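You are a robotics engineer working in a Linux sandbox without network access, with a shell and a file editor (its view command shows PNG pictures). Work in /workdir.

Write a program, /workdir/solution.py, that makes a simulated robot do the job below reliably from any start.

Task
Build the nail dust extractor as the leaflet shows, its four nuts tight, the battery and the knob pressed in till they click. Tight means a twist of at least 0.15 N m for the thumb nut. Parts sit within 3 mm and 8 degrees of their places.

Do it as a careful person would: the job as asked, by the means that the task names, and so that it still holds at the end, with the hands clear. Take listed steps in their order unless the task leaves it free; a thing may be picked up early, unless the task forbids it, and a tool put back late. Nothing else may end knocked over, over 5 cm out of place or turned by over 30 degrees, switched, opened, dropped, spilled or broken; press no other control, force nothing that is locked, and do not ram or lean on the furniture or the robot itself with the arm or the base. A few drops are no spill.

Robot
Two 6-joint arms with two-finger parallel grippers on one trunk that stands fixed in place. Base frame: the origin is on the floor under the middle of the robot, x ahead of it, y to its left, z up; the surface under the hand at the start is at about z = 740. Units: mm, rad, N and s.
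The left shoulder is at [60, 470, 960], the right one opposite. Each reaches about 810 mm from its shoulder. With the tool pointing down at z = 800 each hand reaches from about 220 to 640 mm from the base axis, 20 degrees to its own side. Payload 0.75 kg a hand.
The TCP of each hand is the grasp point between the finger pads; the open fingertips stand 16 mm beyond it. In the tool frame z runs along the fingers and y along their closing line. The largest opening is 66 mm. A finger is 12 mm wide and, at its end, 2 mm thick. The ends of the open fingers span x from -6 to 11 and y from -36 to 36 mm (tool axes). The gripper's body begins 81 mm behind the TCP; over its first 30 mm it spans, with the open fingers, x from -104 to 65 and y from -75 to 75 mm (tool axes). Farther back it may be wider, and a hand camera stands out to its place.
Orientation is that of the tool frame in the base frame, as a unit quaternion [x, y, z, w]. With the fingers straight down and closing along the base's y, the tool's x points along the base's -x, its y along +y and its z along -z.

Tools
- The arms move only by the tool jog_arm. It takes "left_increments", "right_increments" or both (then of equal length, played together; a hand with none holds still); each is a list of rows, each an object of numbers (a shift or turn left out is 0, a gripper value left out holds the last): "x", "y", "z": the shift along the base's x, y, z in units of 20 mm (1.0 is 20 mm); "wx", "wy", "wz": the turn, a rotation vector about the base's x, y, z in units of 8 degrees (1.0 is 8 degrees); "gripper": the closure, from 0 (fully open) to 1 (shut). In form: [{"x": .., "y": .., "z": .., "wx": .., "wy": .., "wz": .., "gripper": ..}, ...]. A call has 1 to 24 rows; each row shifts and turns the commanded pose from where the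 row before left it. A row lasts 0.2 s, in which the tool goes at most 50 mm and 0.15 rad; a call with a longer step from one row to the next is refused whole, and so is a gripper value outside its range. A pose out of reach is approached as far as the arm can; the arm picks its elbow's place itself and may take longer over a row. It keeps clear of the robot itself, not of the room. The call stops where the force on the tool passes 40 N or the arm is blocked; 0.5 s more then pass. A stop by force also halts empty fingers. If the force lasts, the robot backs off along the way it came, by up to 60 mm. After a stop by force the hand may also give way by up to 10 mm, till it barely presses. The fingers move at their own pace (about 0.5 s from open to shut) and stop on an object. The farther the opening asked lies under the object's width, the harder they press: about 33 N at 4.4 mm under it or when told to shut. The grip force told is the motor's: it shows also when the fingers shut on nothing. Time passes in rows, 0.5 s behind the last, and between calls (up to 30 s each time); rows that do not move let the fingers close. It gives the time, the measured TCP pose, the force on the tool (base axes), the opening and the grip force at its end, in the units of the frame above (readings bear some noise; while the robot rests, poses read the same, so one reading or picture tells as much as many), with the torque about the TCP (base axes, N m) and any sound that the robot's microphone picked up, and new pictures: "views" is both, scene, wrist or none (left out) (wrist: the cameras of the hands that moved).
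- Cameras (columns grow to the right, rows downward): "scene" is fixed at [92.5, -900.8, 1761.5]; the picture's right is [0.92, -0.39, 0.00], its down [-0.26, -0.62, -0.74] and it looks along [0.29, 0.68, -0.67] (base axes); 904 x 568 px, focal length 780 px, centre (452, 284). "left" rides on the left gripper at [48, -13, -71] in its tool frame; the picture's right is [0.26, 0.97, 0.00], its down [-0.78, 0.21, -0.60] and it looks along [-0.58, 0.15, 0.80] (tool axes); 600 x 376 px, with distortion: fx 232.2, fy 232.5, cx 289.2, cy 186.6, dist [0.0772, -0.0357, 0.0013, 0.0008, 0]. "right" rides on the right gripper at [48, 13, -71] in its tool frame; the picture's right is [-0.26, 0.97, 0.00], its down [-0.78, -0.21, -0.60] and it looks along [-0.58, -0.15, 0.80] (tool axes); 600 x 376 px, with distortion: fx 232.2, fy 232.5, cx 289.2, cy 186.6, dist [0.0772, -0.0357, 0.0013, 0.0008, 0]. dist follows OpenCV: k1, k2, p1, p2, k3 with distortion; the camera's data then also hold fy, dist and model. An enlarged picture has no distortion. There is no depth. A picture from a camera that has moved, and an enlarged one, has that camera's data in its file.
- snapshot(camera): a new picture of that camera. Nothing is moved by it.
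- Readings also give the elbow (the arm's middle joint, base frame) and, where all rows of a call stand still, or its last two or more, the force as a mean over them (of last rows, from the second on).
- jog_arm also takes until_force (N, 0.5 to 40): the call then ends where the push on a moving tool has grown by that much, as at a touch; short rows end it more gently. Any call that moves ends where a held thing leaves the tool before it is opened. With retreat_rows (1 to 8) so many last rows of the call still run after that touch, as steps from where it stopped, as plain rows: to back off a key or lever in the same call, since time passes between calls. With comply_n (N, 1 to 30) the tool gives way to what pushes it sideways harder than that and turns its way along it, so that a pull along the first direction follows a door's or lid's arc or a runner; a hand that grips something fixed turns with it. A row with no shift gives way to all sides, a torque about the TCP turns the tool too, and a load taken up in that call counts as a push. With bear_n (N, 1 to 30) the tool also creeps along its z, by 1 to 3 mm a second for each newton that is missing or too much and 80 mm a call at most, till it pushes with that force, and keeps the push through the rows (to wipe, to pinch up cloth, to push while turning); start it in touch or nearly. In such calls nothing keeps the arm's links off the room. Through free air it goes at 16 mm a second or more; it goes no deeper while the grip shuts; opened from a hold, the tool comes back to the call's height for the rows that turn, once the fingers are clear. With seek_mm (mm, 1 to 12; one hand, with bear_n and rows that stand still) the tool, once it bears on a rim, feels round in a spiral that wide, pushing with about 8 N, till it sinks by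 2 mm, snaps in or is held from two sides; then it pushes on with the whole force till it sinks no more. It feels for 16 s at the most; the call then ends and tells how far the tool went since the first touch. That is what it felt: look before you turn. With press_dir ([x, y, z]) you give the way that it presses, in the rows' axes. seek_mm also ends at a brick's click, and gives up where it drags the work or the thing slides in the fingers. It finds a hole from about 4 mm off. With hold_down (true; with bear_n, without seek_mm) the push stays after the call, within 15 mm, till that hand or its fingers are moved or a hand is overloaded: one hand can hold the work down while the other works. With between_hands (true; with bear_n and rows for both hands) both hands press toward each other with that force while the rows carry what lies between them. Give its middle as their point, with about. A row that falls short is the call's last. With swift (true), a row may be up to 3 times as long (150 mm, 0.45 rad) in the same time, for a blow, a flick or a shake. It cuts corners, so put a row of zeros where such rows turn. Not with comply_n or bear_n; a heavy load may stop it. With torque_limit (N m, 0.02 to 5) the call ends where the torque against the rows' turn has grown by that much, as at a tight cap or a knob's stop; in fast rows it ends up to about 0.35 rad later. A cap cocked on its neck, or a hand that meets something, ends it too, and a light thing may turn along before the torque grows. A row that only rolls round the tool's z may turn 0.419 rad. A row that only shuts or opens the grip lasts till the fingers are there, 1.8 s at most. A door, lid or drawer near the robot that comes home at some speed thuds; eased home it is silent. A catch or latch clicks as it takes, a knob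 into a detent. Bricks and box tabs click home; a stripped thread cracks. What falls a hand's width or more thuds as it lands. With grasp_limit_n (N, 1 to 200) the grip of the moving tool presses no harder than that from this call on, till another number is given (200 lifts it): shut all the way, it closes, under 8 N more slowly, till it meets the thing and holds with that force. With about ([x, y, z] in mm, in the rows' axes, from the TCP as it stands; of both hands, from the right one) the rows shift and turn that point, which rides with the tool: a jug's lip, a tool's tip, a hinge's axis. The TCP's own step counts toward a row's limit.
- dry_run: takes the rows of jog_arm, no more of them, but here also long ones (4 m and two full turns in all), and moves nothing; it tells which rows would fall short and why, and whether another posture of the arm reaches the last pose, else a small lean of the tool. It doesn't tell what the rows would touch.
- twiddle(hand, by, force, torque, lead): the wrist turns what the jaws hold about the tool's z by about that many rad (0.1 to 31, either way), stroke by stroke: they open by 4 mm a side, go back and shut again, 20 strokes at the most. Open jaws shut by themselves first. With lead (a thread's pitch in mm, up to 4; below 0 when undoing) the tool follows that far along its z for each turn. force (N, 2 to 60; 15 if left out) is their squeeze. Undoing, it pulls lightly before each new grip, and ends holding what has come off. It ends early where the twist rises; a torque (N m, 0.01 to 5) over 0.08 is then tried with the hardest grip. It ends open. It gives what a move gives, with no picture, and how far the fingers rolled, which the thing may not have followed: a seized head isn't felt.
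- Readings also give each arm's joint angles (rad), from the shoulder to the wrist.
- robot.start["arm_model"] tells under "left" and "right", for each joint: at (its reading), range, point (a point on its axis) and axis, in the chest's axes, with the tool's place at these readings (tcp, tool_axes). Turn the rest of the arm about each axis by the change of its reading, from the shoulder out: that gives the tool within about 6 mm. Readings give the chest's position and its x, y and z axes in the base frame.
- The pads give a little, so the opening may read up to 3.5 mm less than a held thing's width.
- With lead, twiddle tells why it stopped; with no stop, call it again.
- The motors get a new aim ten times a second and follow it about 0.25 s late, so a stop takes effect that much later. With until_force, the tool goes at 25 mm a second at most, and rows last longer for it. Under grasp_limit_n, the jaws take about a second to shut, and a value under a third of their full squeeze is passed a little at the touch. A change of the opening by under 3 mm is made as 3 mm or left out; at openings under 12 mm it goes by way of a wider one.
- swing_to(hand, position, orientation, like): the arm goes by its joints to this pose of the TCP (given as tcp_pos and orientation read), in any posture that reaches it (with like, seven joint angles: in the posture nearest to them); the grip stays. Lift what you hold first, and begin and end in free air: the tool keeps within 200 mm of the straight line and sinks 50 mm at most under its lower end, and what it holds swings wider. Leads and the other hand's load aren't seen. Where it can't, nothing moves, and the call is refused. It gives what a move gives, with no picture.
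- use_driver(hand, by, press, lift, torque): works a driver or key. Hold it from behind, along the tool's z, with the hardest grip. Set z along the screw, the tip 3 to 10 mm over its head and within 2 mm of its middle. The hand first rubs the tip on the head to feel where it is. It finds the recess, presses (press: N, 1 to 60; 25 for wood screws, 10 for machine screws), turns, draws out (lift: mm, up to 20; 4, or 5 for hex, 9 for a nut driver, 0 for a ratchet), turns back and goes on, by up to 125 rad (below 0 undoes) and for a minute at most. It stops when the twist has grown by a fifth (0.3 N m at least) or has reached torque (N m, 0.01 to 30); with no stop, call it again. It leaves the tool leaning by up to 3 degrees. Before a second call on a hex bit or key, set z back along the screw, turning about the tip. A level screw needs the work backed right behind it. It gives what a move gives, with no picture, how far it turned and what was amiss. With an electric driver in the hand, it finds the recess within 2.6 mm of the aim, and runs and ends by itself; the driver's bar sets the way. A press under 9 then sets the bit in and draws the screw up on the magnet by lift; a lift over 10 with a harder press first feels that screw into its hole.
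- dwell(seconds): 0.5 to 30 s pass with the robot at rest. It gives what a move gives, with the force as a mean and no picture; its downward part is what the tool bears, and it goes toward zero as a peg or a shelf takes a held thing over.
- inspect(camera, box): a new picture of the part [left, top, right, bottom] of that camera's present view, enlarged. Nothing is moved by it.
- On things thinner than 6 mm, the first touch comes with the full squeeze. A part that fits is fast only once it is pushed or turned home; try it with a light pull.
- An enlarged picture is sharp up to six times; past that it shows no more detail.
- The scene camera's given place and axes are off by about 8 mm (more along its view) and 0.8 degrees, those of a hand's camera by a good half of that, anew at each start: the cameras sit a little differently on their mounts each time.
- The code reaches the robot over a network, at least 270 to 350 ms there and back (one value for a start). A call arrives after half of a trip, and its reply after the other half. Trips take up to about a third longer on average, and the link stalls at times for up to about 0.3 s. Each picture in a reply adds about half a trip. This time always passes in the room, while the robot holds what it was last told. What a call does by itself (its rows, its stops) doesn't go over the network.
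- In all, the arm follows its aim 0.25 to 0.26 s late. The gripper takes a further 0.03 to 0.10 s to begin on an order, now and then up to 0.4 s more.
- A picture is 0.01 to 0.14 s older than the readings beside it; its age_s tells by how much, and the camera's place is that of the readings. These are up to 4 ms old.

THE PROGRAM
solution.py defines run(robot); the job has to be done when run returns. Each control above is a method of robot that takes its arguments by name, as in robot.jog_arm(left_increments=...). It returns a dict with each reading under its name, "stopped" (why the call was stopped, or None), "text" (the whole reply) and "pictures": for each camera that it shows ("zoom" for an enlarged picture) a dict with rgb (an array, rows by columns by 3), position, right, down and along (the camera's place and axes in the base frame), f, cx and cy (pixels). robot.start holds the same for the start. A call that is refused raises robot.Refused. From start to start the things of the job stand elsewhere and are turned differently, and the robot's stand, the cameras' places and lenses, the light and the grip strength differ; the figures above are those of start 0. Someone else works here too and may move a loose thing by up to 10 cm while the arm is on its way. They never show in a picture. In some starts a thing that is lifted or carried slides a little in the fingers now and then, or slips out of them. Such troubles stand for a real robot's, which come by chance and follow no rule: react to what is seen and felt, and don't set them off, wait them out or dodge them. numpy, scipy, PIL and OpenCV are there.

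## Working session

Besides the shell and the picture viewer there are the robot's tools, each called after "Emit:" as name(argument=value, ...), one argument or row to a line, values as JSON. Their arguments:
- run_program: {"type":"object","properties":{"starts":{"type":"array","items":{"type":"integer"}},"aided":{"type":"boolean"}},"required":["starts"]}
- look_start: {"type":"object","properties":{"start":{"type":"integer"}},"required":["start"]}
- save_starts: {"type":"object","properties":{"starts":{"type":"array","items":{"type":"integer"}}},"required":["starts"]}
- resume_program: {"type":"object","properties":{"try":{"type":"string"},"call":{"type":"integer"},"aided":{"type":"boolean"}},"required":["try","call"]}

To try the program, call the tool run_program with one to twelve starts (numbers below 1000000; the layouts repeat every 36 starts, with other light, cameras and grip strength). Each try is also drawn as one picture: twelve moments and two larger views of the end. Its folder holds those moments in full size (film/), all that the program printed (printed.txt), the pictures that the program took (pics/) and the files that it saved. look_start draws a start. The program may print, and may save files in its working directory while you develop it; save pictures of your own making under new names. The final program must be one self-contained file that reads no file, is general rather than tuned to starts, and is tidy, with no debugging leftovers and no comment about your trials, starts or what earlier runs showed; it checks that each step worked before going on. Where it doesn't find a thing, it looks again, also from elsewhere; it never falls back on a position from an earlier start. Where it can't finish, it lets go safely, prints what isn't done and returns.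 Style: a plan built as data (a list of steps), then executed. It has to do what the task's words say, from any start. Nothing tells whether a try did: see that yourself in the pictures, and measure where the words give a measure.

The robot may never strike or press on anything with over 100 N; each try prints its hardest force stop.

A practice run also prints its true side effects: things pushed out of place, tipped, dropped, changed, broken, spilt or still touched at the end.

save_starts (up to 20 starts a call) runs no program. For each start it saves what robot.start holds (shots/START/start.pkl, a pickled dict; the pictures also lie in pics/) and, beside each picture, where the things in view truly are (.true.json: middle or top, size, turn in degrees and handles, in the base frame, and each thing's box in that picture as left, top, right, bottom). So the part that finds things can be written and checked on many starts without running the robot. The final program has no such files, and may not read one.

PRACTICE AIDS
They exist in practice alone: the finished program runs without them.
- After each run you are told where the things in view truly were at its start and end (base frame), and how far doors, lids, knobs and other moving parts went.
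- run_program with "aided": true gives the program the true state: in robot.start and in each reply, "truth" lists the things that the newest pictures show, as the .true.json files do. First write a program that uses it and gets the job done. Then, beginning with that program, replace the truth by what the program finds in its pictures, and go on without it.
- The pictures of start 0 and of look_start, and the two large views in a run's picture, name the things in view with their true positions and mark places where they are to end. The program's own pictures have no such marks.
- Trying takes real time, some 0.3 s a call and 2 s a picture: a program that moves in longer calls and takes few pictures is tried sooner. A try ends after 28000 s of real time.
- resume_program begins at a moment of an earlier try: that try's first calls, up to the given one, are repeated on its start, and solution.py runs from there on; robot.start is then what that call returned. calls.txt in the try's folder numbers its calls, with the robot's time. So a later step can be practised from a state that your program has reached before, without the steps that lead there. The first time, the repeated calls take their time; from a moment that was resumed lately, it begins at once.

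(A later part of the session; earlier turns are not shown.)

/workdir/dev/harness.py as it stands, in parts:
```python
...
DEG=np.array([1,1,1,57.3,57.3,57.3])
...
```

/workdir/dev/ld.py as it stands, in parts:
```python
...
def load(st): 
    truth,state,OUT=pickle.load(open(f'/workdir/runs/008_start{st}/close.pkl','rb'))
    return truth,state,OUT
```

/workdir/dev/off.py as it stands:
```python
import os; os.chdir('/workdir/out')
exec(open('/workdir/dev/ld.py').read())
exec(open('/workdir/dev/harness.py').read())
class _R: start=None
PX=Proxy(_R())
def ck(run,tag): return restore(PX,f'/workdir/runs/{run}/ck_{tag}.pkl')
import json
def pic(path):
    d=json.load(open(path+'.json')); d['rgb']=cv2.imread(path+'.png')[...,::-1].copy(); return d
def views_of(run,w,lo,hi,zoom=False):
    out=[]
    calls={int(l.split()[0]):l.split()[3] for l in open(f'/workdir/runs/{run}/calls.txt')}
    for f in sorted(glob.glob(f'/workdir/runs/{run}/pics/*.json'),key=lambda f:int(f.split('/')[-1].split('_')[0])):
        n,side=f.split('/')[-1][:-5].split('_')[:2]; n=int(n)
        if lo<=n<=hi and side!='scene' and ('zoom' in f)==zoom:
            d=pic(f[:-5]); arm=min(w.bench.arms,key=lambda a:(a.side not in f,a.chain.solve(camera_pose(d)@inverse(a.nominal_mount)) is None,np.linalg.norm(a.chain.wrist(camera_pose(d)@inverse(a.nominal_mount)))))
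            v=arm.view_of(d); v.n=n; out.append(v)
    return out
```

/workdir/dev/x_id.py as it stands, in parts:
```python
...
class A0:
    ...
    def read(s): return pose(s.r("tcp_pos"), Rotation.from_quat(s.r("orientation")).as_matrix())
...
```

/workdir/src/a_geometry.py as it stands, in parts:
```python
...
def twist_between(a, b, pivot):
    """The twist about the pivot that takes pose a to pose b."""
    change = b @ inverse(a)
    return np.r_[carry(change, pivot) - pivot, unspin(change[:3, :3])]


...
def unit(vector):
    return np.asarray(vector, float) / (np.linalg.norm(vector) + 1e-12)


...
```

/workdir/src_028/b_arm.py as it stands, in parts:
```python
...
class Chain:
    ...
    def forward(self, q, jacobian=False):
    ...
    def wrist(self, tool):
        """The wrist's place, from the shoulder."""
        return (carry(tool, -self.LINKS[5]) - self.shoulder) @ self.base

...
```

View /workdir/out/map3.png

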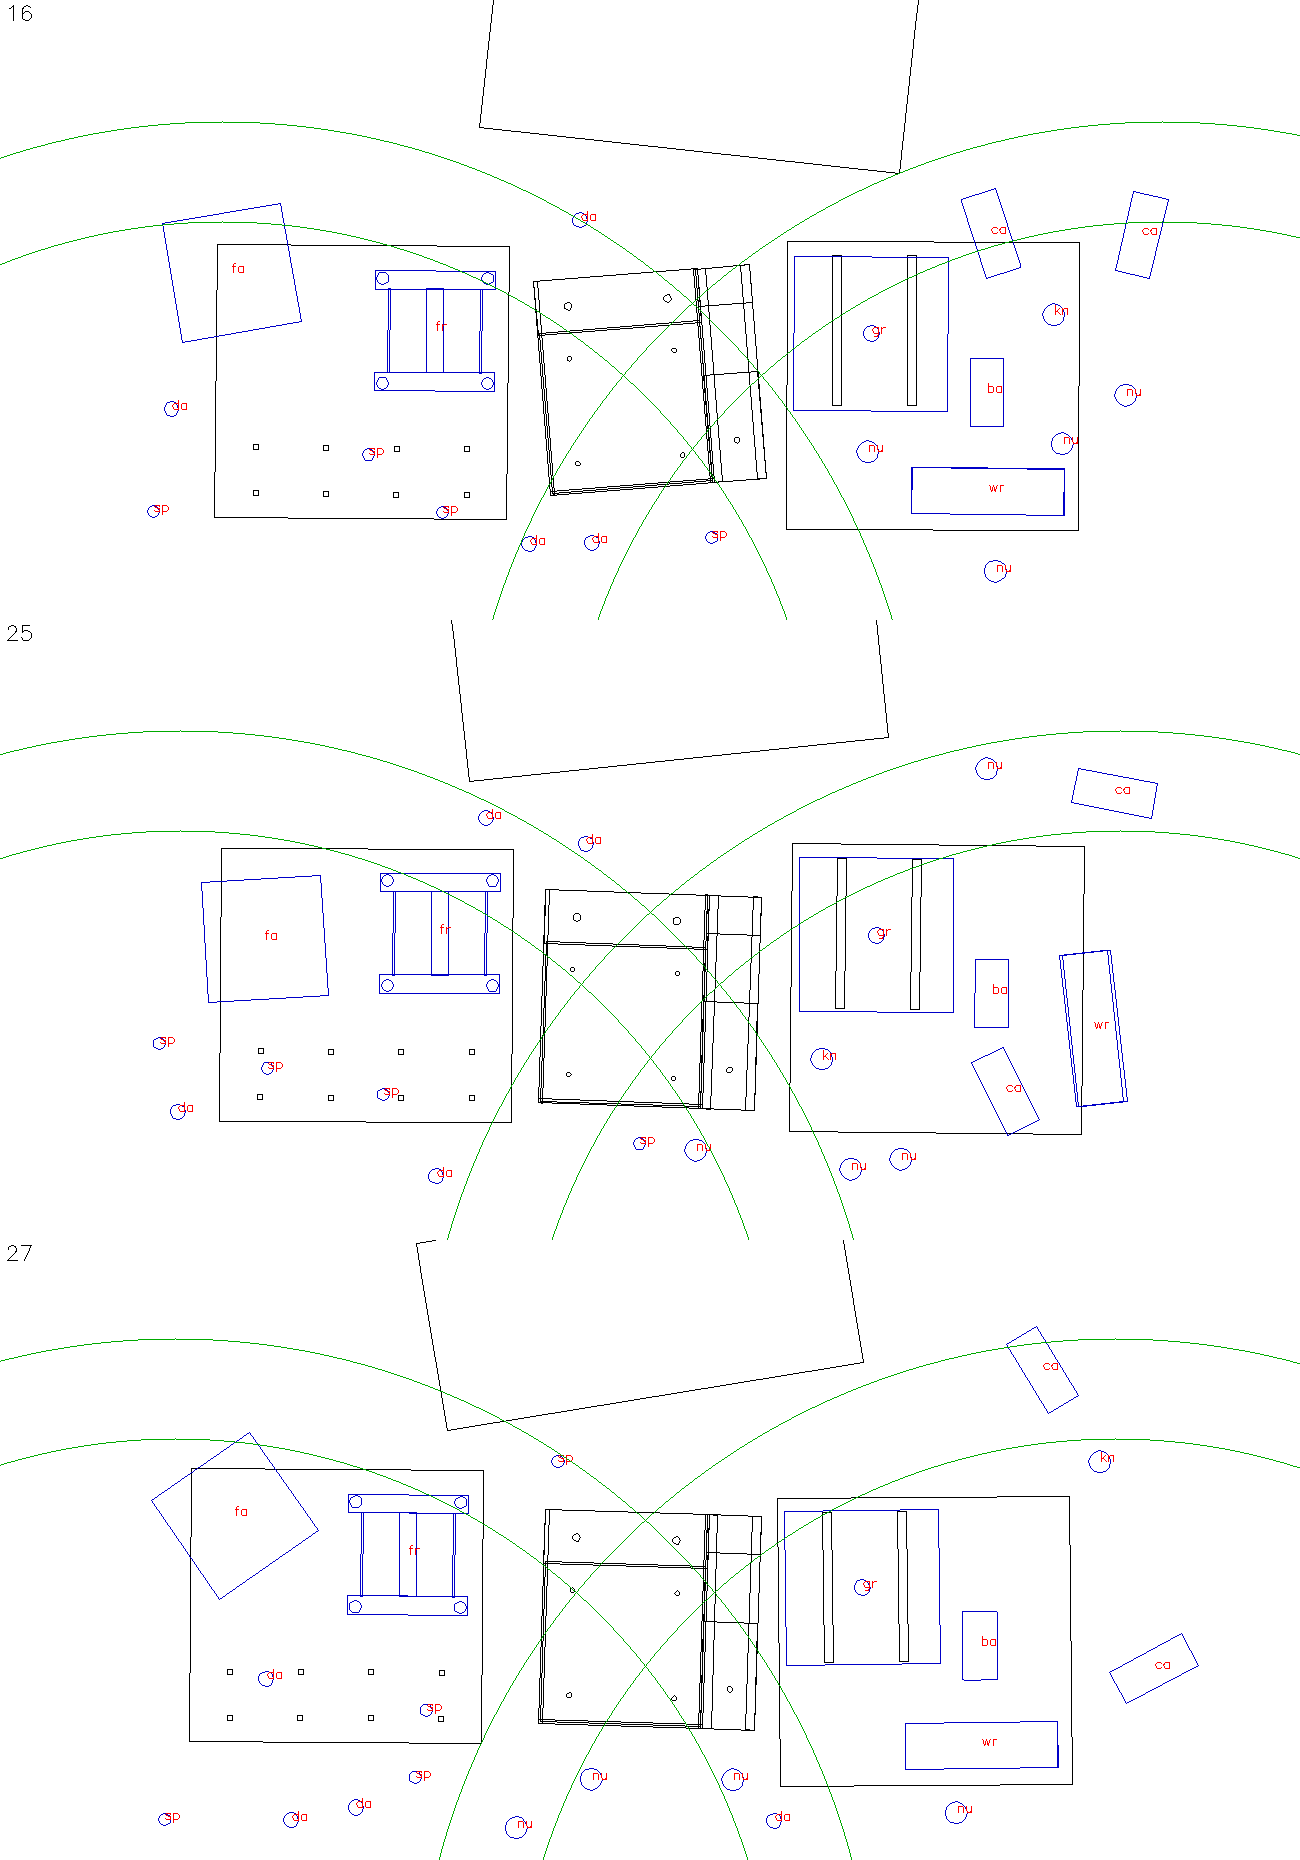

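```bash
cd /workdir && for s in 1 7; do echo "=== $s"; grep -v '^   fit\|TEXT' runs/029_start$s/log.txt | awk '/^STEP 0/{p=1} p' | cut -c1-170 | grep -v 'housing q0.[5-9]\|   gap\|sighted q0.[7-9]\|^CK' | head -70; done
```

```text
=== 1
STEP 0 the damper at 52, 52 call 244 real 312 cpu 77
 TAKE damper [354.4 293.2 748. ] tilt 0 left lean 10->10 cost 0.4  True call 244
   insert True over -2.5 err [ 0.2 -0.2 -0.6  0.7  0.3 -0. ] push 0.6 call 271
STEP 1 the damper at 52, -52 call 275 real 332 cpu 78
 TAKE damper [293.1  51.3 739.9] tilt 0 right lean 15->15 cost 0.9  True call 275
   insert True over -3.1 err [-2.1 -0.6 -5.1 -0.8 -0.   0.1] push 2.3 call 306
STEP 2 the damper at -52, 52 call 310 real 356 cpu 79
 TAKE damper [450.6 129.  740.6] tilt 0 left lean 5->5 cost 0.5  True call 310
   insert True over -2.8 err [ 0.3 -0.1  0.   0.9  0.   0.1] push 0.1 call 339
STEP 3 the damper at -52, -52 call 343 real 380 cpu 80
 PULL [-26.  -21.9   0. ] call 343
 POKE right lean 0
   MOVE_HOUSING q0.87 [-26.  -21.9   0.    0.    0.    0. ]
   MOVE_HOUSING q0.75 [ 9.8 13.4 -0.4 -0.   0.1  3.4]
 TROUBLE the damper can't be got to its place call 358
 RECOVER call 358
   MOVE_HOUSING q0.71 [-0.1  0.  -0.1  0.1  0.   0. ]
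 EX 367 [619.   87.6 747.8] ['damper'] ('damper', array([619. ,  87.9, 740.8]), 'tilt 0')
 TAKE damper [619.   87.9 740.8] tilt 0 left lean 40->40 cost 3.0  True call 367
   insert True over -2.7 err [-2.7 -1.4 -4.9  1.   0.7 -0.6] push 4.5 call 399
   NOT SIGHTED q0.00 0 [ 0. -0.  0.  0.  0.  0.] call 403
 TROUBLE the damper doesn't show in its seat call 403
 RECOVER call 403
   MOVE_HOUSING q0.79 [ 0.4  0.2 -0.1  0.   0.   0. ]
   NOT SIGHTED q0.07 43 [-0.4 -0.3 -0.   0.  -0.1  0. ] call 408
 EX 412 [377.3 -39.9 755.5] ['damper'] ('damper', array([393.4, -44.2, 755.5]), 'tilt 92')
 TROUBLE the damper can't be got to its place call 412
 RECOVER call 412
   MOVE_HOUSING q0.74 [-0.2 -0.2 -0.2  0.   0.1  0. ]
   NOT SIGHTED q0.06 47 [-0.7  0.  -0.5  0.  -0.1  0. ] call 417
 EX 421 [388.4 -43.4 754.6] ['damper'] ('damper', array([384. , -42.4, 755.4]), 'tilt 94')
 TROUBLE the damper can't be got to its place call 421
 RECOVER call 421
   MOVE_HOUSING q0.75 [ 0.3 -0.2 -0.1  0.   0.1  0.1]
   NOT SIGHTED q0.02 46 [-0.5  0.6 -1.2 -0.1 -0.1  0. ] call 426
 EX 430 [388.8 -43.4 754.4] ['damper'] ('damper', array([393.6, -44.4, 755.5]), 'tilt 92')
 TROUBLE the damper can't be got to its place call 430
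 RECOVER call 430
   MOVE_HOUSING q0.74 [-0.5  0.3 -0.1  0.   0.1 -0.1]
   NOT SIGHTED q0.06 50 [-0.8  0.4 -0.5 -0.1 -0.2 -0. ] call 435
 EX 439 [388.6 -43.6 754.7] ['damper'] ('damper', array([384. , -42.6, 755.2]), 'tilt 94')
 TROUBLE the damper can't be got to its place call 439
 TROUBLE the damper at -52, -52 failed 6 times call 439
END real 507 cpu 126
Traceback (most recent call last):
  File "solution.py", line 2265, in run
    try: main(PX)
         ~~~~^^^^
  File "solution.py", line 2337, in main
    do_steps(P,w,range(len(PLAN))); print('DONE')
    ~~~~~~~~^^^^^^^^^^^^^^^^^^^^^^
  File "solution.py", line 2329, in do_steps
    w.do(PLAN[i]); del w.bench.real; checkpoint(P,w,'%02d'%(i+1))
    ~~~~^^^^^^^^^
  File "solution.py", line 2036, in do
    raise Trouble("%s failed %d times" % (step, self.TRIES))
<run_path>.Trouble: the damper at -52, -52 failed 6 times

=== 7
STEP 0 the damper at 52, 52 call 244 real 315 cpu 81
 TAKE damper [482.9 425.6 748.3] tilt 0 left lean 5->5 cost 0.3  True call 244
   insert True over -2.4 err [-0.5  0.2 -3.9 -0.2  0.2  0.2] push 1.3 call 276
STEP 1 the damper at 52, -52 call 280 real 337 cpu 81
 TAKE damper [370.4 152.3 748.5] tilt 0 left lean 25->25 cost 1.5  True call 280
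   insert True over -3.2 err [-0.6  0.7 -1.   0.   0.3  0.3] push -0.9 call 308
STEP 2 the damper at -52, 52 call 312 real 355 cpu 82
 TAKE damper [277.6 374.2 740.3] tilt 3 left lean 3->0 cost 0.0  True call 312
   insert True over -3.3 err [-0.6  0.4 -0.7  0.   0.   0.1] push 1.2 call 340
STEP 3 the damper at -52, -52 call 344 real 378 cpu 83
 TAKE damper [581.3 187.2 747.7] tilt 92 left lean 15->17 cost 6.7  [307.4 -96.1 747.5] call 344
 TROUBLE the damper  call 368
 EX 372 [ 308.3 -102.8  746.4] ['damper'] ('damper', array([307.3, -96.3, 747.2]), 'tilt 92')
 TAKE damper [307.3 -96.3 747.2] tilt 92 right lean 40->26 cost 2.9  [ 333.7 -200.9  748. ] call 372
 TROUBLE the damper  call 398
 EX 402 [ 332.  -202.5  755.5] ['damper'] ('damper', array([ 336. , -200.3,  748. ]), 'tilt 0')
 TAKE damper [ 336.  -200.3  748. ] tilt 0 right lean 0->0 cost 0.0  True call 402
   insert True over -2.3 err [ 0.3 -0.6 -0.6  0.   0.1 -0.4] push -0.3 call 432
STEP 4 the fan at 0, 0 call 436 real 445 cpu 90
 TAKE fan [541.7 334.9 748.1] tilt 0 left lean 5->5 cost 0.5  True call 436
   insert True over -0.4 err [-1.1  0.6 -4.3  0.2  0.3 -0.1] push 6.7 call 480
STEP 5 the spacer at 52, 52 call 484 real 485 cpu 91
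 TAKE spacer [314.9 213.2 748.9] tilt 2 left lean 4->5 cost 0.3  True call 484
   insert True over -3.6 err [-0.4 -0.   0.6  0.   0.1 -0.3] push 0.3 call 510
STEP 6 the spacer at 52, -52 call 514 real 504 cpu 92
 TAKE spacer [379.1 500.8 740.6] tilt 0 left lean 25->25 cost 1.5  True call 514
   insert True over -2.5 err [-0.1  0.1 -1.5 -0.4 -0.1  0.2] push -0.7 call 545
STEP 7 the spacer at -52, 52 call 549 real 529 cpu 92
 TAKE spacer [377.1 269.6 748.8] tilt 0 left lean 0->0 cost 0.0  True call 549
   insert True over -3.5 err [ 0.5  0.2  1.6 -0.4 -0.3  0. ] push -1.5 call 579
STEP 8 the spacer at -52, -52 call 583 real 549 cpu 93
 TAKE spacer [265.  419.7 740.7] tilt 0 left lean 10->10 cost 0.5  True call 583
   insert True over -3.0 err [-0.2  0.1 -0.1 -0.5  0.3  0.2] push -0.1 call 610
STEP 9 the frame at 0, 0 call 614 real 570 cpu 93
 TAKE frame [495.3 187.1 748.5] tilt 0 left lean 5->5 cost 0.5  True call 614
   insert True over -0.4 err [-0.6 -0.1 -2.6 -0.6  0.3  0.2] push 6.1 call 648
STEP 10 the cassette at 0, 27 call 652 real 607 cpu 95
 TAKE cassette [ 569.7 -463.8  744.2] tilt 6 right lean 19->25 cost 2.5  True call 652
   insert False over 4.1 err [-1.7 -0.9 -7.6 -0.2  0.7  0.2] push 7.7 call 688
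   insert False over 3.4 err [-1.3 -1.1 -4.6 -0.4  0.8 -0.3] push 8.7 call 702
   insert False over 3.0 err [-2.2 -1.1 -4.2 -0.3  0.9 -0.3] push 7.9 call 720
   insert False over 3.3 err [-1.1 -0.2 -5.  -0.1  0.3 -0.2] push 7.6 call 737
 TROUBLE there is no free way for the right hand call 738
 RECOVER call 738
 TROUBLE the cassette  call 749
   MOVE_HOUSING q0.70 [-0.  -0.4 -0.4 -0.   0.1 -0.1]
 EX 755 [ 568.8 -465.   754.3] ['cassette'] ('cassette', array([ 567.5, -464.5,  743.8]), 'tilt 5')
 TAKE cassette [ 480.4 -487.9  739.7] tilt 0 right lean 25->25 cost 2.5  True call 755
   insert True over 1.3 err [ -1.6  -1.2 -12.8  -0.7   0.8   0.1] push 12.0 call 788
   NOT SIGHTED q0.55 139 [ 3.7  0.7 -0.  -0.2 -0.3  0.2] call 792
 TROUBLE the cassette doesn't show in its seat call 792
 RECOVER call 792
   MOVE_HOUSING q0.64 [-0.1 -0.2 -0.3 -0.1  0.   0. ]
   NOT SIGHTED q0.52 134 [ 3.1  0.2  3.4  0.1 -2.3  2.6] call 797
 EX 801 [434.1  52.5 802.5] ['cassette'] ('cassette', array([439.7,  53.5, 797.9]), 'tilt 12')
 TAKE cassette [439.7  53.5 797.9] tilt 12 left lean 12->0 cost 0.5  True call 801
   insert True over 0.0 err [-0.9  0.6 -3.6 -0.2 -0.1 -0. ] push 6.2 call 831
STEP 11 the cassette at 0, -27 call 835 real 896 cpu 111
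 TAKE cassette [ 567.5 -464.5  743.8] tilt 5 right lean 5->10 cost 1.1  True call 835
   insert True over 2.3 err [-0.8 -1.1 -1.8 -0.6  0.3 -0.1] push 6.3 call 864
STEP 12 the grille at 0, 0 call 868 real 953 cpu 112
 PULL [-27.6 -23.1   0. ] call 868
 POKE right lean 0
   MOVE_HOUSING q0.74 [-27.6 -23.1   0.    0.    0.    0. ]
 TROUBLE no hand can look at 431, -25 call 878
 RECOVER call 878
 TROUBLE no hand can look at 431, -25 call 879
 RECOVER call 879
 TROUBLE no hand can look at 431, -25 call 880
 RECOVER call 880
```

```bash
cd /workdir && cat dev/mont.py; grep -v 'TEXT' runs/029_start1/log.txt | awk '/TAKE damper \[619/{p=1} p' | head -48 | cut -c1-150 | grep -v 'q0.[0-4]' ; ls runs/029_start1/ | grep 'f_03[6-9]\|f_040'; ls runs/029_start1/pics | tail -70 | grep png | tr '\n' ' '; sed -n '385,404p' runs/029_start1/calls.txt
```

```text
import sys,cv2,numpy as np
# mont.py out cols scale files...
out,cols,sc=sys.argv[1],int(sys.argv[2]),float(sys.argv[3])
ims=[]
for f in sys.argv[4:]:
    im=cv2.imread(f); im=cv2.resize(im,None,fx=sc,fy=sc,interpolation=cv2.INTER_AREA if sc<1 else cv2.INTER_CUBIC)
    cv2.putText(im,f.split('/')[-1][:-4],(3,14),0,.5,(0,255,255),1); ims.append(im)
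h=max(i.shape[0] for i in ims); w=max(i.shape[1] for i in ims)
rows=(len(ims)+cols-1)//cols
M=np.zeros((rows*h,cols*w,3),np.uint8)
for k,i in enumerate(ims): M[k//cols*h:k//cols*h+i.shape[0],k%cols*w:k%cols*w+i.shape[1]]=i
cv2.imwrite(out,M)
 TAKE damper [619.   87.9 740.8] tilt 0 left lean 40->40 cost 3.0  True call 367
   fit damper q0.92 102 [-0.2  0.1 -0.7 -0.  -0.  -0. ]
   gap 14.6 5.8
   fit damper q0.72 39 [-0.2 -0.5  1.2  0.1 -0.6  0. ]
   fit damper q0.76 41 [-0.7  0.1  1.5  0.4 -0.5  0. ]
   fit damper q0.68 39 [ 0.7 -1.3  0.1  3.1  1.5  0. ]
   fit damper q0.71 46 [-0.8  0.   2.1 -4.4 -4.3 -0.1]
   fit damper q0.70 39 [ 0.4 -0.9  3.9  0.1 -1.7  0. ]
   fit damper q0.66 42 [ 2.  -2.5  2.3  1.8  0.3  0.1]
   fit damper q0.75 41 [-0.3  0.5  0.3  0.1 -0.2 -0. ]
   fit damper q0.73 45 [-0.7  1.   0.6  0.6 -0.1 -0. ]
   fit damper q0.67 40 [ 0.2 -0.4 -0.8  4.2  1.3 -0. ]
   fit damper q0.70 56 [-1.   1.1  1.2 -5.1 -2.7 -0.2]
   fit damper q0.71 39 [ 0.2 -0.1  2.9  0.  -1.  -0. ]
   fit damper q0.65 41 [ 1.5 -2.2  1.2  2.1  0.8 -0. ]
   fit damper q0.63 41 [ 2.4 -3.5  3.5  1.1 -0.2  0. ]
   housing q0.76 344 [ 0.2  0.1 -0.   0.   0.1 -0.1]
   insert True over -2.7 err [-2.7 -1.4 -4.9  1.   0.7 -0.6] push 4.5 call 399
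 TROUBLE the damper doesn't show in its seat call 403
 RECOVER call 403
   MOVE_HOUSING q0.79 [ 0.4  0.2 -0.1  0.   0.   0. ]
   fit damper q0.74 80 [ 0.1  0.6 -1.8  0.4  3.4 -9.7]
   fit damper q0.70 102 [ -0.3  -2.3  -2.2   0.1   3.2 -10.9]
   fit damper q0.74 80 [-0.1 -0.7 -1.8  0.8  3.3  4.8]
   fit damper q0.70 102 [-0.1  0.1 -2.4  0.8  3.2  3.4]
   fit damper q0.56 102 [ 0.1 -1.5 -3.7  0.6  7.4 -1.3]
   fit damper q0.70 102 [  3.3  -1.5  -1.7  -6.7 -30.7   3.2]
   fit damper q0.55 102 [-0.1 -2.5 -3.4 -2.9  8.1 10.4]
f_0365.jpg
f_0367.jpg
f_0370.jpg
f_0378.jpg
f_0380.jpg
f_0403.jpg
f_0408.jpg
325_zoom.png 334_zoom.png 336_zoom.png 337_right.png 355_zoom.png 361_zoom.png 370_zoom.png 374_zoom.png 375_left.png 390_zoom.png 406_right.png 409_right.png 413_zoom.png 415_zoom.png 419_zoom.png 427_zoom.png 429_zoom.png 430_left.png 453_zoom.png 456_left.png 458_zoom.png 460_zoom.png 462_zoom.png 465_left.png 467_zoom.png 469_zoom.png 472_zoom.png 475_left.png 477_zoom.png 479_zoom.png 481_zoom.png 484_left.png 486_zoom.png 488_zoom.png 491_zoom.png 385 864.2 s jog_arm
386 865.5 s jog_arm
387 866.5 s jog_arm
388 867.6 s jog_arm
389 868.7 s jog_arm
390 869.9 s jog_arm
391 871.2 s jog_arm
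392 872.5 s jog_arm
393 873.8 s jog_arm
394 875.0 s jog_arm
395 876.8 s jog_arm
396 878.0 s jog_arm
397 879.3 s jog_arm
398 880.6 s jog_arm
399 881.9 s jog_arm
400 882.9 s jog_arm
401 884.6 s jog_arm
402 886.7 s jog_arm
403 887.0 s inspect
404 889.5 s jog_arm
```

```bash
cd /workdir && R=runs/029_start1; python dev/mont.py out/m.png 3 0.8 $R/f_0370.jpg $R/f_0378.jpg $R/f_0380.jpg $R/pics/430_left.png $R/f_0403.jpg $R/f_0408.jpg; python - <<'EOF'
import pickle,numpy as np
np.set_printoptions(suppress=True,precision=1,linewidth=200)
exec(open('/workdir/dev/off.py').read())
np.set_printoptions(suppress=True,precision=1,linewidth=200)
rec=pickle.load(open('/workdir/runs/029_start1/rec.pkl','rb'))
w=ck('029_start1','03'); A={a.side:a for a in w.bench.arms}
out=[]
for side,cmd,q,F,way,aim in rec:
    a=A[side]; T=a.chain.forward(q+a.offsets); G=a.chain.forward(aim+a.offsets)
    out.append((side,G[:3,3],twist_between(T,G,T[:3,3])*DEG,F[:3],(cmd-aim)*1000,(aim-q)*1000))
i=[k for k,o in enumerate(out) if o[0]=='left' and abs(o[1][2]-826)<8 and o[1][0]<400 and o[1][1]<-20]
for o in out[i[0]-8:i[-1]+3]: print(*o)
EOF
```

```text
left [377.2 -34.8 847.3] [-0.8 -3.2  0.3  0.8  0.1 -0.1] [-3.1  3.8  6.3] [  2.   -1.1   2.  -42.  -18.9  43. ] [ -6.8   6.4 -20.8  74.8  11.9 -76.7]
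left [377.2 -34.8 847.3] [-0.9 -3.1  0.3  0.8  0.1 -0.1] [-2.9  3.1  6.5] [  2.   -1.1   2.  -42.  -19.7  43. ] [ -6.9   6.  -20.1  74.1  11.7 -76. ]
left [377.2 -34.8 847.3] [-1.  -3.1  0.3  0.8  0.1 -0.1] [-1.7  2.7  7.4] [  2.   -1.1   2.  -42.  -20.1  43. ] [ -7.    5.8 -19.8  73.9  11.5 -75.9]
left [377.2 -34.8 844.8] [-1.3 -2.7 -1.5  0.8  0.1 -0.1] [-4.4  4.2  7.3] [  2.   -1.1   2.  -42.  -20.1  43. ] [ -7.2   7.8 -16.3  62.4   7.5 -63.9]
left [377.2 -34.8 842.3] [-2.3 -1.2 -3.2  1.   0.6 -0.5] [-1.8  2.3  6.5] [  2.   -1.1   2.  -42.  -20.1  43. ] [ -3.7   8.8 -14.7  57.1  19.2 -56.1]
left [377.2 -34.8 839.8] [-2.7 -1.1 -5.1  1.2  0.9 -0.6] [-1.1  1.4  9.2] [  2.   -1.1   2.  -42.  -20.1  43. ] [ -3.1  12.7 -17.   63.3  23.8 -62.2]
left [377.2 -34.8 837.3] [-3.1 -0.7 -6.2  1.2  1.  -0.6] [-0.9  1.4  8.6] [  2.   -1.1   2.  -42.  -20.1  43. ] [ -3.   13.7 -15.3  59.8  23.6 -58.7]
left [377.2 -34.8 834.8] [-3.3 -0.6 -7.   1.3  0.9 -0.7] [-0.9  0.7  7.8] [  2.   -1.1   2.  -42.  -20.1  43. ] [ -3.4  14.9 -14.9  61.9  21.9 -58.6]
left [377.2 -34.8 832.3] [-2.7 -1.2 -1.9  0.8  0.8 -0.6] [ 0.  -0.8  6.6] [  2.   -1.1   2.  -42.  -20.1  43. ] [ -2.7   5.8 -13.6  57.8  22.5 -57.8]
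left [377.2 -34.8 831. ] [-2.8 -1.1 -3.1  1.   0.8 -0.6] [-0.2  1.5  6.9] [  2.   -1.1   2.  -42.  -20.1  43. ] [ -2.9   8.3 -14.9  63.8  22.8 -61.8]
left [377.2 -34.8 829.7] [-2.9 -1.1 -4.1  1.   0.8 -0.5] [ 1.9 -2.   6.8] [  2.   -1.1   2.  -42.  -20.1  43. ] [ -4.1   9.8 -14.   65.3  18.7 -65.5]
left [377.2 -34.8 828.7] [-2.9 -1.1 -5.1  1.1  0.8 -0.5] [-0.1 -0.8  6.7] [  2.   -1.1   2.  -42.  -20.1  43. ] [ -3.8  12.1 -15.3  65.6  19.8 -65.9]
left [377.2 -34.8 827.7] [-2.7 -1.4 -4.9  1.   0.7 -0.6] [ 0.4 -0.4  8. ] [  2.   -1.1   2.  -42.  -20.1  43. ] [ -4.   12.6 -16.3  64.3  18.9 -62.9]
left [377.2 -34.8 832.6] [-2.  -1.5  1.   0.7  0.6 -0.7] [-0.8 -0.2  5. ] [  2.   -1.1   2.  -42.  -20.1  43. ] [ -1.7   1.6 -16.3  69.2  26.4 -66.7]
left [377.2 -34.8 864.1] [-2.1 -1.4  0.4  0.8  0.6 -0.3] [-0.4 -0.6 -6.6] [  2.  -42.3 -14.  -38.  -18.1  37. ] [ -4.1   2.6 -15.7  56.9  23.5 -59.1]
left [377.2 -34.8 904.1] [-1.8 -0.9 -0.6  1.1  0.5 -0.4] [ 0.2  0.4 -7.1] [  2.  -42.3 -14.  -38.  -18.1  37. ] [ -3.5   5.3 -17.7  44.3  28.  -43.1]
```

View /workdir/out/m.png

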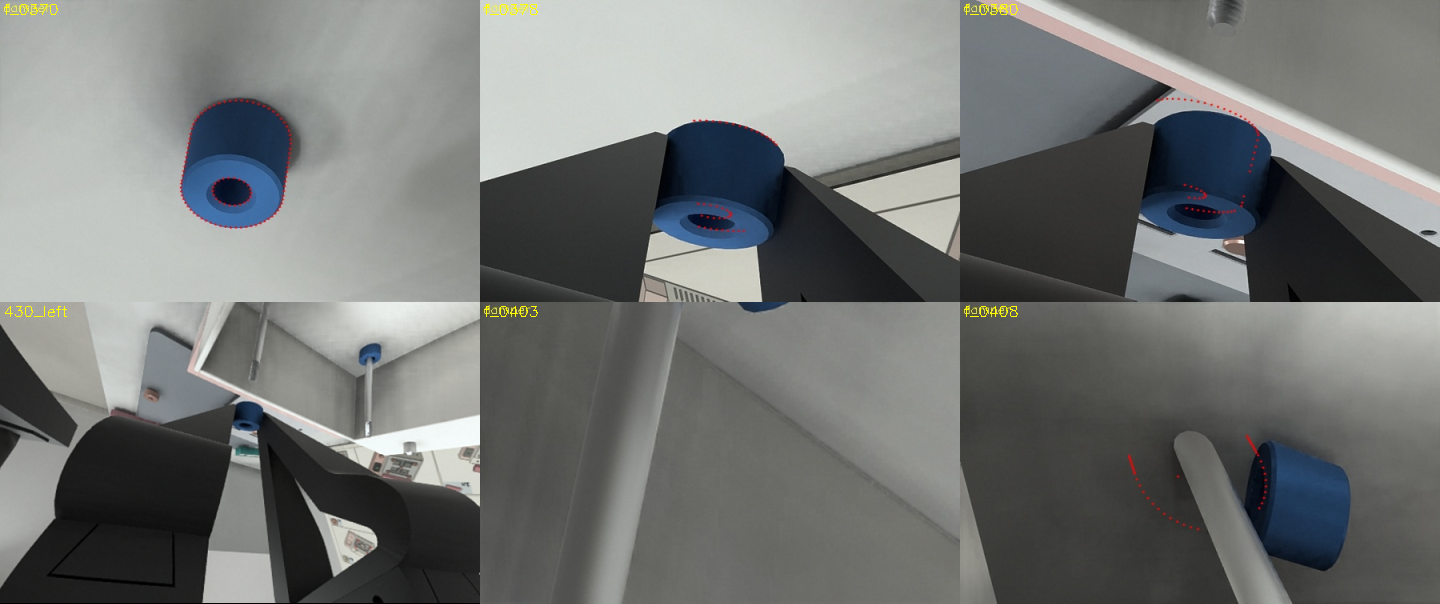

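```bash
cd /workdir && cat > dev/r1.py <<'EOF'
exec(open('/workdir/dev/off.py').read())
np.set_printoptions(suppress=True,precision=1,linewidth=220)
def records(run):
    rec=pickle.load(open(f'/workdir/runs/{run}/rec.pkl','rb')); w=ck(run,'00'); A={a.side:a for a in w.bench.arms}; out=[]
    for side,cmd,q,F,way,aim in rec:
        a=A[side]; T=a.chain.forward(q+a.offsets); G=a.chain.forward(aim+a.offsets)
        out.append(dict(side=side,G=G,err=twist_between(T,G,T[:3,3])*DEG,F=F,cmd=cmd,q=q,aim=aim,way=way,arm=a))
    return out,w
def show(o): print(o['side'][0],o['G'][:3,3],'e',o['err'],'F',o['F'][:3],'q5 %.2f'%o['aim'][4],'c-a',((o['cmd']-o['aim'])*1000).round().astype(int),'q-c',((o['q']-o['cmd'])*1000).round().astype(int))
if __name__=='__main__':
    out,w=records(sys.argv[1]); side=sys.argv[2]; p=np.array(eval(sys.argv[3])); r=float(sys.argv[4])
    I=[k for k,o in enumerate(out) if o['side'][0]==side and np.linalg.norm(o['G'][:3,3]-p)<r]
    for k in I[int(sys.argv[5]):int(sys.argv[6])]: print(k,end=' '); show(out[k])
EOF
python dev/r1.py 029_start7 r 435,52,830 45 0 32; grep -v 'TEXT\|  fit' runs/029_start5/log.txt | awk '/^STEP 10/{p=1} p' | head -36 | cut -c1-150
```

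```text
424 r [425.9  52.2 866.4] e [ 0.5 -1.  -3.  -0.3 -0.1 -0.2] F [-11.4 -23.7  -1.2] q5 1.36 c-a [  2 -10 -14   2   1  -3] q-c [-2  8  8  3  2 -3]
425 r [425.8  52.6 845. ] e [ 2.1  0.7  0.4  0.1 -0.2  0. ] F [1.9 5.3 3.2] q5 1.31 c-a [  0 -10   2   2  -1   3] q-c [ 2 -1 19  0 -5  2]
426 r [425.8  52.6 840. ] e [ 0.9  0.   2.4  0.   0.1 -0. ] F [ 4.2 10.   3. ] q5 1.30 c-a [ 0 -9  2 -8 -8  6] q-c [ 2  4 17  4 -5  1]
427 r [425.8  52.6 836. ] e [ 0.7 -0.1 -1.2 -0.1  0.1  0.1] F [-0.6 -0.9  2.9] q5 1.29 c-a [  0 -11   2 -11  -9   7] q-c [ 2  3 11  9  2 -1]
428 r [425.8  52.6 833. ] e [ 0.1 -0.2 -2.5 -0.1  0.4 -0. ] F [-0.7 -0.8  3.5] q5 1.28 c-a [  0 -10   2 -14 -10   7] q-c [ 2  2  8  8  5 -3]
429 r [425.8  52.6 831. ] e [ 0.3  0.6  0.8  0.4  0.1 -0. ] F [ -7.9 -16.1   2. ] q5 1.28 c-a [  0 -10   2 -15 -10   7] q-c [ 1 12 -2 10 13 -7]
430 r [425.8  52.6 831. ] e [-1.  -0.7  0.8  0.   0.5 -0.1] F [-0.1  2.2  3.2] q5 1.28 c-a [  0 -10   2 -15 -12   8] q-c [ 2 15 -7  6  8 -6]
431 r [425.8  52.6 831. ] e [-1.4  0.1  2.5  0.1  0.7 -0.1] F [-3.4 -7.2  2.6] q5 1.28 c-a [  0 -10   2 -13  -8   8] q-c [ 1  8 13 -2 -9  0]
432 r [425.8  52.6 831. ] e [-1.4  0.1  2.5  0.1  0.7 -0.1] F [-4.9 -9.7  2.7] q5 1.28 c-a [  0 -10   2  -8  -7   8] q-c [  1   8  13  -6 -10  -1]
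433 r [425.8  52.6 828.5] e [-1.4  0.1  0.   0.   0.7  0.1] F [-0.9 -2.   4. ] q5 1.27 c-a [  0 -10   2  -8  -7   8] q-c [ 1  8  5 -6 -2  0]
434 r [425.8  52.6 826. ] e [-1.2  0.1 -0.8  0.2  0.9  0.1] F [1.3 2.8 5. ] q5 1.27 c-a [  0 -10   2  -8  -7   8] q-c [ 3  8  3 -9  2  1]
435 r [425.8  52.6 823.5] e [-1.5 -0.2 -3.1 -0.2  0.7  0.1] F [-11.4 -22.4   4.1] q5 1.26 c-a [  0 -10   2  -8  -7   8] q-c [ 0  3  5 -2  0 -2]
436 r [425.8  52.6 821. ] e [-1.5 -0.3 -3.7 -0.1  0.5  0.1] F [3.1 9.  5.8] q5 1.25 c-a [  0 -10   2  -8  -7   8] q-c [ 0  8 -7  0  9 -6]
437 r [425.8  52.6 818.5] e [-1.2 -0.1 -5.  -0.1  0.4 -0. ] F [ -7.4 -12.    6. ] q5 1.25 c-a [  0 -10   2  -8  -7   8] q-c [ 0  4 -4  3 10 -9]
438 r [425.8  52.6 817. ] e [-1.2 -0.3 -5.9 -0.1  0.4  0.1] F [-5.6 -9.9  5.9] q5 1.25 c-a [  0 -10   2  -8  -7   8] q-c [  0   5 -11   3  15  -9]
439 r [425.8  52.6 816. ] e [-1.3 -0.4 -6.9 -0.1  0.4  0.1] F [ -7.8 -14.6   6.4] q5 1.24 c-a [  0 -10   2  -8  -7   8] q-c [  0   5 -14   3  19 -11]
440 r [425.8  52.6 815. ] e [-1.7 -0.9 -7.6 -0.2  0.7  0.2] F [ 1.1  6.6 11.2] q5 1.24 c-a [  0 -10   2  -8  -7   8] q-c [  1   5 -15   0  17  -7]
441 r [425.8  52.6 870.6] e [-1.  -0.8 -5.2 -0.8  0.4 -0. ] F [ -6.8 -11.3   0.5] q5 1.39 c-a [  0 -10 -14  -4  -5   2] q-c [ -1 -11  39   4 -14   4]
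442 r [426.1  52.2 866.2] e [ 1.2  2.2  0.3  0.1 -0.2  0.1] F [10.8 22.1 -2.4] q5 1.38 c-a [  0 -55   2  -1  -1   3] q-c [  0  32  44   2 -17   6]
443 r [425.2  52.3 845.4] e [ 0.8  0.2 -4.6 -0.3 -0.1  0.2] F [13.2 24.3 -0.6] q5 1.29 c-a [ -2 -57   2   2  -1   3] q-c [ 2 44  8  2  1  1]
444 r [425.2  52.3 840.4] e [ 0.7  1.9  4.   0.3 -0.2  0.1] F [-4.4 -7.7  1.9] q5 1.28 c-a [-2 -4  2 -3 -8  2] q-c [ 1  1 16  3  0  2]
445 r [425.2  52.3 836.4] e [ 1.2  2.4  4.7  0.7 -0.4  0.3] F [ -8.9 -17.5   1.9] q5 1.27 c-a [ -2  -6   2  -4 -11   2] q-c [ 2 13 -2  3 19  0]
446 r [425.2  52.3 833.4] e [-0.5  0.1  5.   0.   0.3 -0.1] F [-3.9 -5.8  1.6] q5 1.26 c-a [ -2 -10   2  -5 -15   1] q-c [ 3 12 11 -1 -1  4]
447 r [425.2  52.3 831.4] e [-0.3  0.3  5.4  0.1  0.2 -0.2] F [2.4 5.1 1.5] q5 1.26 c-a [ -2 -10   2  -4 -15   2] q-c [ 2 11 13 -1 -3  2]
448 r [425.2  52.3 828.9] e [-0.7 -0.7  3.2 -0.1  0.3 -0.1] F [2.  3.8 1.8] q5 1.25 c-a [ -2 -10   2  -4 -15   2] q-c [ 3 15  0 -1  4  2]
449 r [425.2  52.3 826.4] e [-0.9 -1.1  1.6 -0.3  0.3 -0. ] F [ 4.9 10.2  5.5] q5 1.25 c-a [ -2 -10   2  -4 -15   2] q-c [ 2 12  0  0  3  3]
450 r [425.2  52.3 824. ] e [-1.  -1.1 -0.6 -0.3  0.3 -0.1] F [-0.3  1.7  5.5] q5 1.24 c-a [ -2 -10   2  -4 -15   2] q-c [ 2 10 -2  1  8 -1]
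451 r [425.2  52.3 821.8] e [-1.  -1.  -0.9 -0.2  0.5 -0.3] F [ 7.4 18.6  9. ] q5 1.24 c-a [ -2 -10   2  -4 -15   2] q-c [ 3  5  7 -4  2 -1]
452 r [425.2  52.3 817.8] e [-1.3 -1.1 -4.6 -0.4  0.8 -0.3] F [ 7.1 18.7 12.2] q5 1.23 c-a [ -2 -10   2  -4 -15   2] q-c [ 3 -5 16 -7 -2  2]
453 r [425.2  52.3 870.4] e [-1.5 -1.1 -2.2 -0.7  0.4 -0.5] F [ -4.2 -10.2  -4.9] q5 1.37 c-a [ -2 -38 -14   0 -13  -4] q-c [  0  22  40   1 -14   3]
454 r [425.3  52.  866.7] e [ 0.3  1.9 -1.9 -0.  -0.2  0.1] F [12.7 22.8 -1.9] q5 1.36 c-a [ -2 -57   2  -1  -1   3] q-c [ 0 39 27  3 -8 -1]
455 r [426.7  52.  845.7] e [ 1.6  0.4 -1.3  0.3 -0.   0. ] F [3.2 8.9 4.2] q5 1.29 c-a [ -2 -10   2   2  -1   0] q-c [ 5  7  0 -4  8  1]
STEP 10 the cassette at 0, 27 call 619 real 623 cpu 92
 TAKE cassette [ 740.  -318.3  738.8] tilt 0 right lean 31->31 cost 5.8 skew [359.6 148.2 740. ] call 619
   gap 36.5 11.9
 TROUBLE the cassette  call 647
 EX 651 [360.8 151.  746.9] ['cassette'] ('cassette', array([366.6, 150.3, 740.1]), 'tilt 0')
 TAKE cassette [366.6 150.3 740.1] tilt 0 left lean 25->25 cost 2.1  True call 651
 TROUBLE something is in the way of the left hand call 657
 RECOVER call 657
   MOVE_HOUSING q0.79 [-0.2 -0.1 -0.4  0.   0.  -0. ]
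 TAKE cassette [367.4 151.  740.5] tilt 0 left lean 25->25 cost 3.5  True call 660
 TROUBLE something is in the way of the left hand call 664
 RECOVER call 664
   MOVE_HOUSING q0.80 [ 0.3  0.4 -0.5  0.   0.  -0. ]
 TAKE cassette [367.6 151.1 740.7] tilt 0 left lean 17->17 cost 3.5 skew [484.6 248.2 748. ] call 667
   gap 38.8 12.6
 TROUBLE the cassette  call 687
 EX 691 [483.3 249.8 755.6] ['cassette'] ('cassette', array([484.4, 248. , 750.3]), 'tilt 2')
 TAKE cassette [484.4 248.  750.3] tilt 2 left lean 5->5 cost 0.2  True call 691
   gap 35.3 12.6
   housing q0.75 171 [ 0.6 -0.1 -0.   0.1 -0.   0.1]
   insert True over 1.0 err [-0.3  0.5 -5.1 -0.4  0.8 -0.1] push 6.6 call 717
   sighted q0.76 158 [ 0.3 -0.7  0.9  0.3  0.5  0. ] call 721
CK 11 call 721 t 1378.3
STEP 11 the cassette at 0, -27 call 721 real 740 cpu 120
 TAKE cassette [ 528.9 -360.8  747.2] tilt 3 right lean 35->35 cost 3.8  True call 721
   gap 35.3 11.9
   housing q0.81 207 [-0.1 -0.3 -0.   0.   0.  -0. ]
   insert True over 0.5 err [-0.9 -0.6 -4.   0.   1.1  0.1] push 7.1 call 754
   sighted q0.92 115 [ 0.2  0.3  0.4 -0.1  0.  -0.2] call 758
CK 12 call 758 t 1452.4
STEP 12 the grille at 0, 0 call 758 real 793 cpu 127
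 TAKE grille [ 558.7 -166.1  755.4] tilt 0 right lean 30->30 cost 2.4  True call 758
   gap 14.8 32.5
   housing q0.66 25 [-0.2  0.2 -0.  -0.  -0.  -0. ]
   insert True over 1.0 err [ -1.3  -1.  -10.5  -0.6   0.9   0.1] push 10.2 call 788
   sighted q0.93 613 [-0.2 -0.   0.6  0.1 -0.1  0. ] call 792
```

```bash
cd /workdir && cat > dev/r2.py <<'EOF'
exec(open('/workdir/dev/r1.py').read().split("if __name__")[0])
for run in sys.argv[1:]:
    out,w=records(run)
    for side in('left','right'):
        O=[o for o in out if o['side']==side]
        if not O: continue
        r=np.array([np.hypot(*o['arm'].chain.wrist(o['G'])[:2]) for o in O])
        R=np.array([np.hypot(*(o['G'][:3,3]-o['arm'].chain.shoulder)[:2]) for o in O])
        Ft=np.array([np.cross(unit((o['G'][:3,3]-o['arm'].chain.shoulder)*[1,1,0]),o['F'][:3])[2] for o in O])
        txt=''
        for lo,hi in((0,300),(300,380),(380,440),(440,480),(480,520),(520,560),(560,620)):
            m=(r>=lo)&(r<hi)
            txt+=' | %d: n%d rms %.1f max %.0f'%(lo,m.sum(),np.sqrt((Ft[m]**2).mean()),np.abs(Ft[m]).max()) if m.any() else ' | -'
        print(run[4:],side[0],txt)
EOF
python dev/r2.py 029_start{0,1,5,7,15}; python dev/r1.py 029_start5 l 366,150,770 45 0 32
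```

```text
start0 l  | 0: n22 rms 1.2 max 4 | 300: n30 rms 0.8 max 2 | 380: n85 rms 0.9 max 3 | 440: n32 rms 0.7 max 2 | 480: n141 rms 0.8 max 4 | 520: n149 rms 0.8 max 3 | 560: n80 rms 1.2 max 5
start0 r  | 0: n12 rms 0.7 max 1 | - | 380: n1 rms 0.5 max 1 | 440: n5 rms 0.9 max 2 | 480: n25 rms 1.0 max 3 | 520: n22 rms 1.1 max 3 | 560: n32 rms 2.4 max 6
start1 l  | 0: n10 rms 1.0 max 2 | 300: n14 rms 1.3 max 3 | 380: n5 rms 1.6 max 3 | 440: n32 rms 0.8 max 2 | 480: n16 rms 1.2 max 2 | 520: n58 rms 1.1 max 4 | 560: n21 rms 1.6 max 4
start1 r  | 0: n11 rms 0.8 max 1 | 300: n6 rms 2.4 max 4 | 380: n6 rms 0.7 max 1 | 440: n6 rms 2.1 max 3 | 480: n8 rms 1.1 max 2 | 520: n22 rms 2.3 max 5 | 560: n34 rms 1.0 max 3
start5 l  | 0: n18 rms 0.9 max 2 | 300: n25 rms 1.1 max 3 | 380: n26 rms 1.0 max 3 | 440: n24 rms 1.1 max 4 | 480: n73 rms 0.7 max 3 | 520: n108 rms 0.7 max 2 | 560: n217 rms 1.1 max 5
start5 r  | 0: n10 rms 1.1 max 2 | 300: n2 rms 0.8 max 1 | 380: n14 rms 1.2 max 3 | 440: n2 rms 0.5 max 1 | 480: n14 rms 1.3 max 4 | 520: n16 rms 2.3 max 5 | 560: n69 rms 1.6 max 7
start7 l  | 0: n36 rms 0.9 max 2 | 300: n30 rms 0.9 max 3 | 380: n18 rms 1.4 max 4 | 440: n3 rms 1.0 max 2 | 480: n55 rms 0.8 max 3 | 520: n40 rms 1.1 max 4 | 560: n154 rms 0.9 max 6
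start7 r  | 0: n13 rms 1.4 max 2 | 300: n17 rms 2.0 max 4 | 380: n14 rms 1.1 max 3 | 440: n16 rms 1.5 max 4 | 480: n21 rms 1.7 max 6 | 520: n63 rms 1.5 max 6 | 560: n114 rms 2.1 max 5
start15 l  | 0: n57 rms 0.8 max 2 | 300: n51 rms 0.9 max 3 | 380: n33 rms 0.7 max 2 | 440: n169 rms 0.7 max 4 | 480: n11 rms 1.1 max 3 | 520: n56 rms 1.0 max 4 | 560: n32 rms 1.4 max 4
start15 r  | 0: n7 rms 0.6 max 1 | 300: n1 rms 0.3 max 0 | 380: n2 rms 0.7 max 1 | 440: n2 rms 0.9 max 1 | 480: n19 rms 1.2 max 4 | 520: n29 rms 1.5 max 4 | 560: n20 rms 2.4 max 5
114 l [366.6 168.8 799.7] e [ 1.4  1.8 -0.   0.1 -0.  -0.1] F [ 2.3 -2.4  2.9] q5 0.61 c-a [-2 -3  2 -2 -1 -2] q-c [-3  3 -2  2  1 -6]
115 l [367.  169.  773.2] e [ 2.1  1.5  0.4  0.1 -0.2  0. ] F [ 2.4 -2.2  4.9] q5 0.54 c-a [-1 -3  2 -2 -1  0] q-c [-4  3 -1 -3  1  0]
116 l [367.  169.  768.2] e [ 1.  -0.6  0.3 -0.5  0.2  0.2] F [-0.3 -1.   4.2] q5 0.53 c-a [ -1  -3   2  19  -2 -17] q-c [-4  3  0 -2  5  3]
117 l [367.  169.  764.2] e [ 1.5 -1.   1.6 -0.6  0.1  0.2] F [-1.5  1.1  4.6] q5 0.52 c-a [ -1  -4   2  21  -5 -20] q-c [-3  6  1 -5  6  7]
118 l [367.  169.  761.2] e [ 0.4 -1.5  1.1 -0.7  0.3 -0.3] F [-2.8  2.7  3.6] q5 0.51 c-a [ -1  -5   2  22  -8 -23] q-c [-3  7 -1  4 10 -7]
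119 l [367.  169.  759.2] e [-0.4 -0.3  0.1 -0.3  0.5 -0.4] F [-1.   0.4  3.5] q5 0.50 c-a [ -1  -5   1  18 -11 -17] q-c [ -3   5   0   5   8 -12]
120 l [367.  169.  799.2] e [-3.1  3.5 -2.2  0.2  0.9 -0. ] F [-1.8  0.9 -6.6] q5 0.61 c-a [ -1 -43 -14  19  -9 -18] q-c [-4 44  5 -3  4  1]
413 l [372.8 174.4 784.4] e [  3.2   3.7 -14.7   0.8   0.7   1.4] F [-11.2  11.2  27.1] q5 0.67 c-a [-1 -3  2 -2 -1  3] q-c [ -7 -36   5   6  20   2]
417 l [372.9 174.5 784.5] e [  1.5   3.3 -16.6   0.9   0.7   1.6] F [-13.3  14.9  30. ] q5 0.66 c-a [ 2 -3  2 -2 -1  3] q-c [ -6 -37  -1  11  29   3]
420 l [363.1 145.7 802.4] e [ 2.   2.2 -1.1 -0.  -0.1 -0.1] F [ 2.1 -2.3  4.1] q5 0.81 c-a [-2 -4  2  2 -1 -3] q-c [-4  4 -7 -7  9  1]
421 l [363.1 146.4 775.6] e [ 2.1  2.5  0.1 -0.2 -0.4 -0.2] F [ 2.6 -4.   3.6] q5 0.72 c-a [-2 -4  2  2 -1 -3] q-c [ -4   8 -12 -14  13   6]
422 l [363.1 146.4 770.6] e [ 0.  -0.4 -0.4 -0.9  0.4  0. ] F [ 2.2 -1.7  4.1] q5 0.71 c-a [ -2  -2   2  21   5 -13] q-c [-4  6 -9 -7 12  2]
423 l [363.1 146.4 766.6] e [ 0.3 -0.5  0.3 -0.9  0.2  0. ] F [ 0.5 -0.8  4.2] q5 0.70 c-a [ -2  -1   2  21   4 -13] q-c [ -3   7  -8 -11  13   6]
424 l [363.1 146.4 763.6] e [ 0.2 -0.   0.1 -0.7  0.4  0.1] F [ 1.4 -2.   2.8] q5 0.69 c-a [ -2  -2   1  22   3 -14] q-c [-4  5 -4 -7  8  2]
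425 l [363.1 146.4 761.6] e [ 0.4 -0.4  0.  -0.6  0.4 -0.1] F [-0.6  1.8  3.8] q5 0.69 c-a [ -2  -2   0  22   3 -16] q-c [-4  4 -2 -8  8  0]
426 l [363.1 146.4 801.6] e [-0.9  3.1 -3.6 -0.3  0.7 -0. ] F [ 2.6 -2.5 -6.5] q5 0.77 c-a [ -2 -41 -14  18   5 -10] q-c [-6 41  1 -5 11 -4]
```

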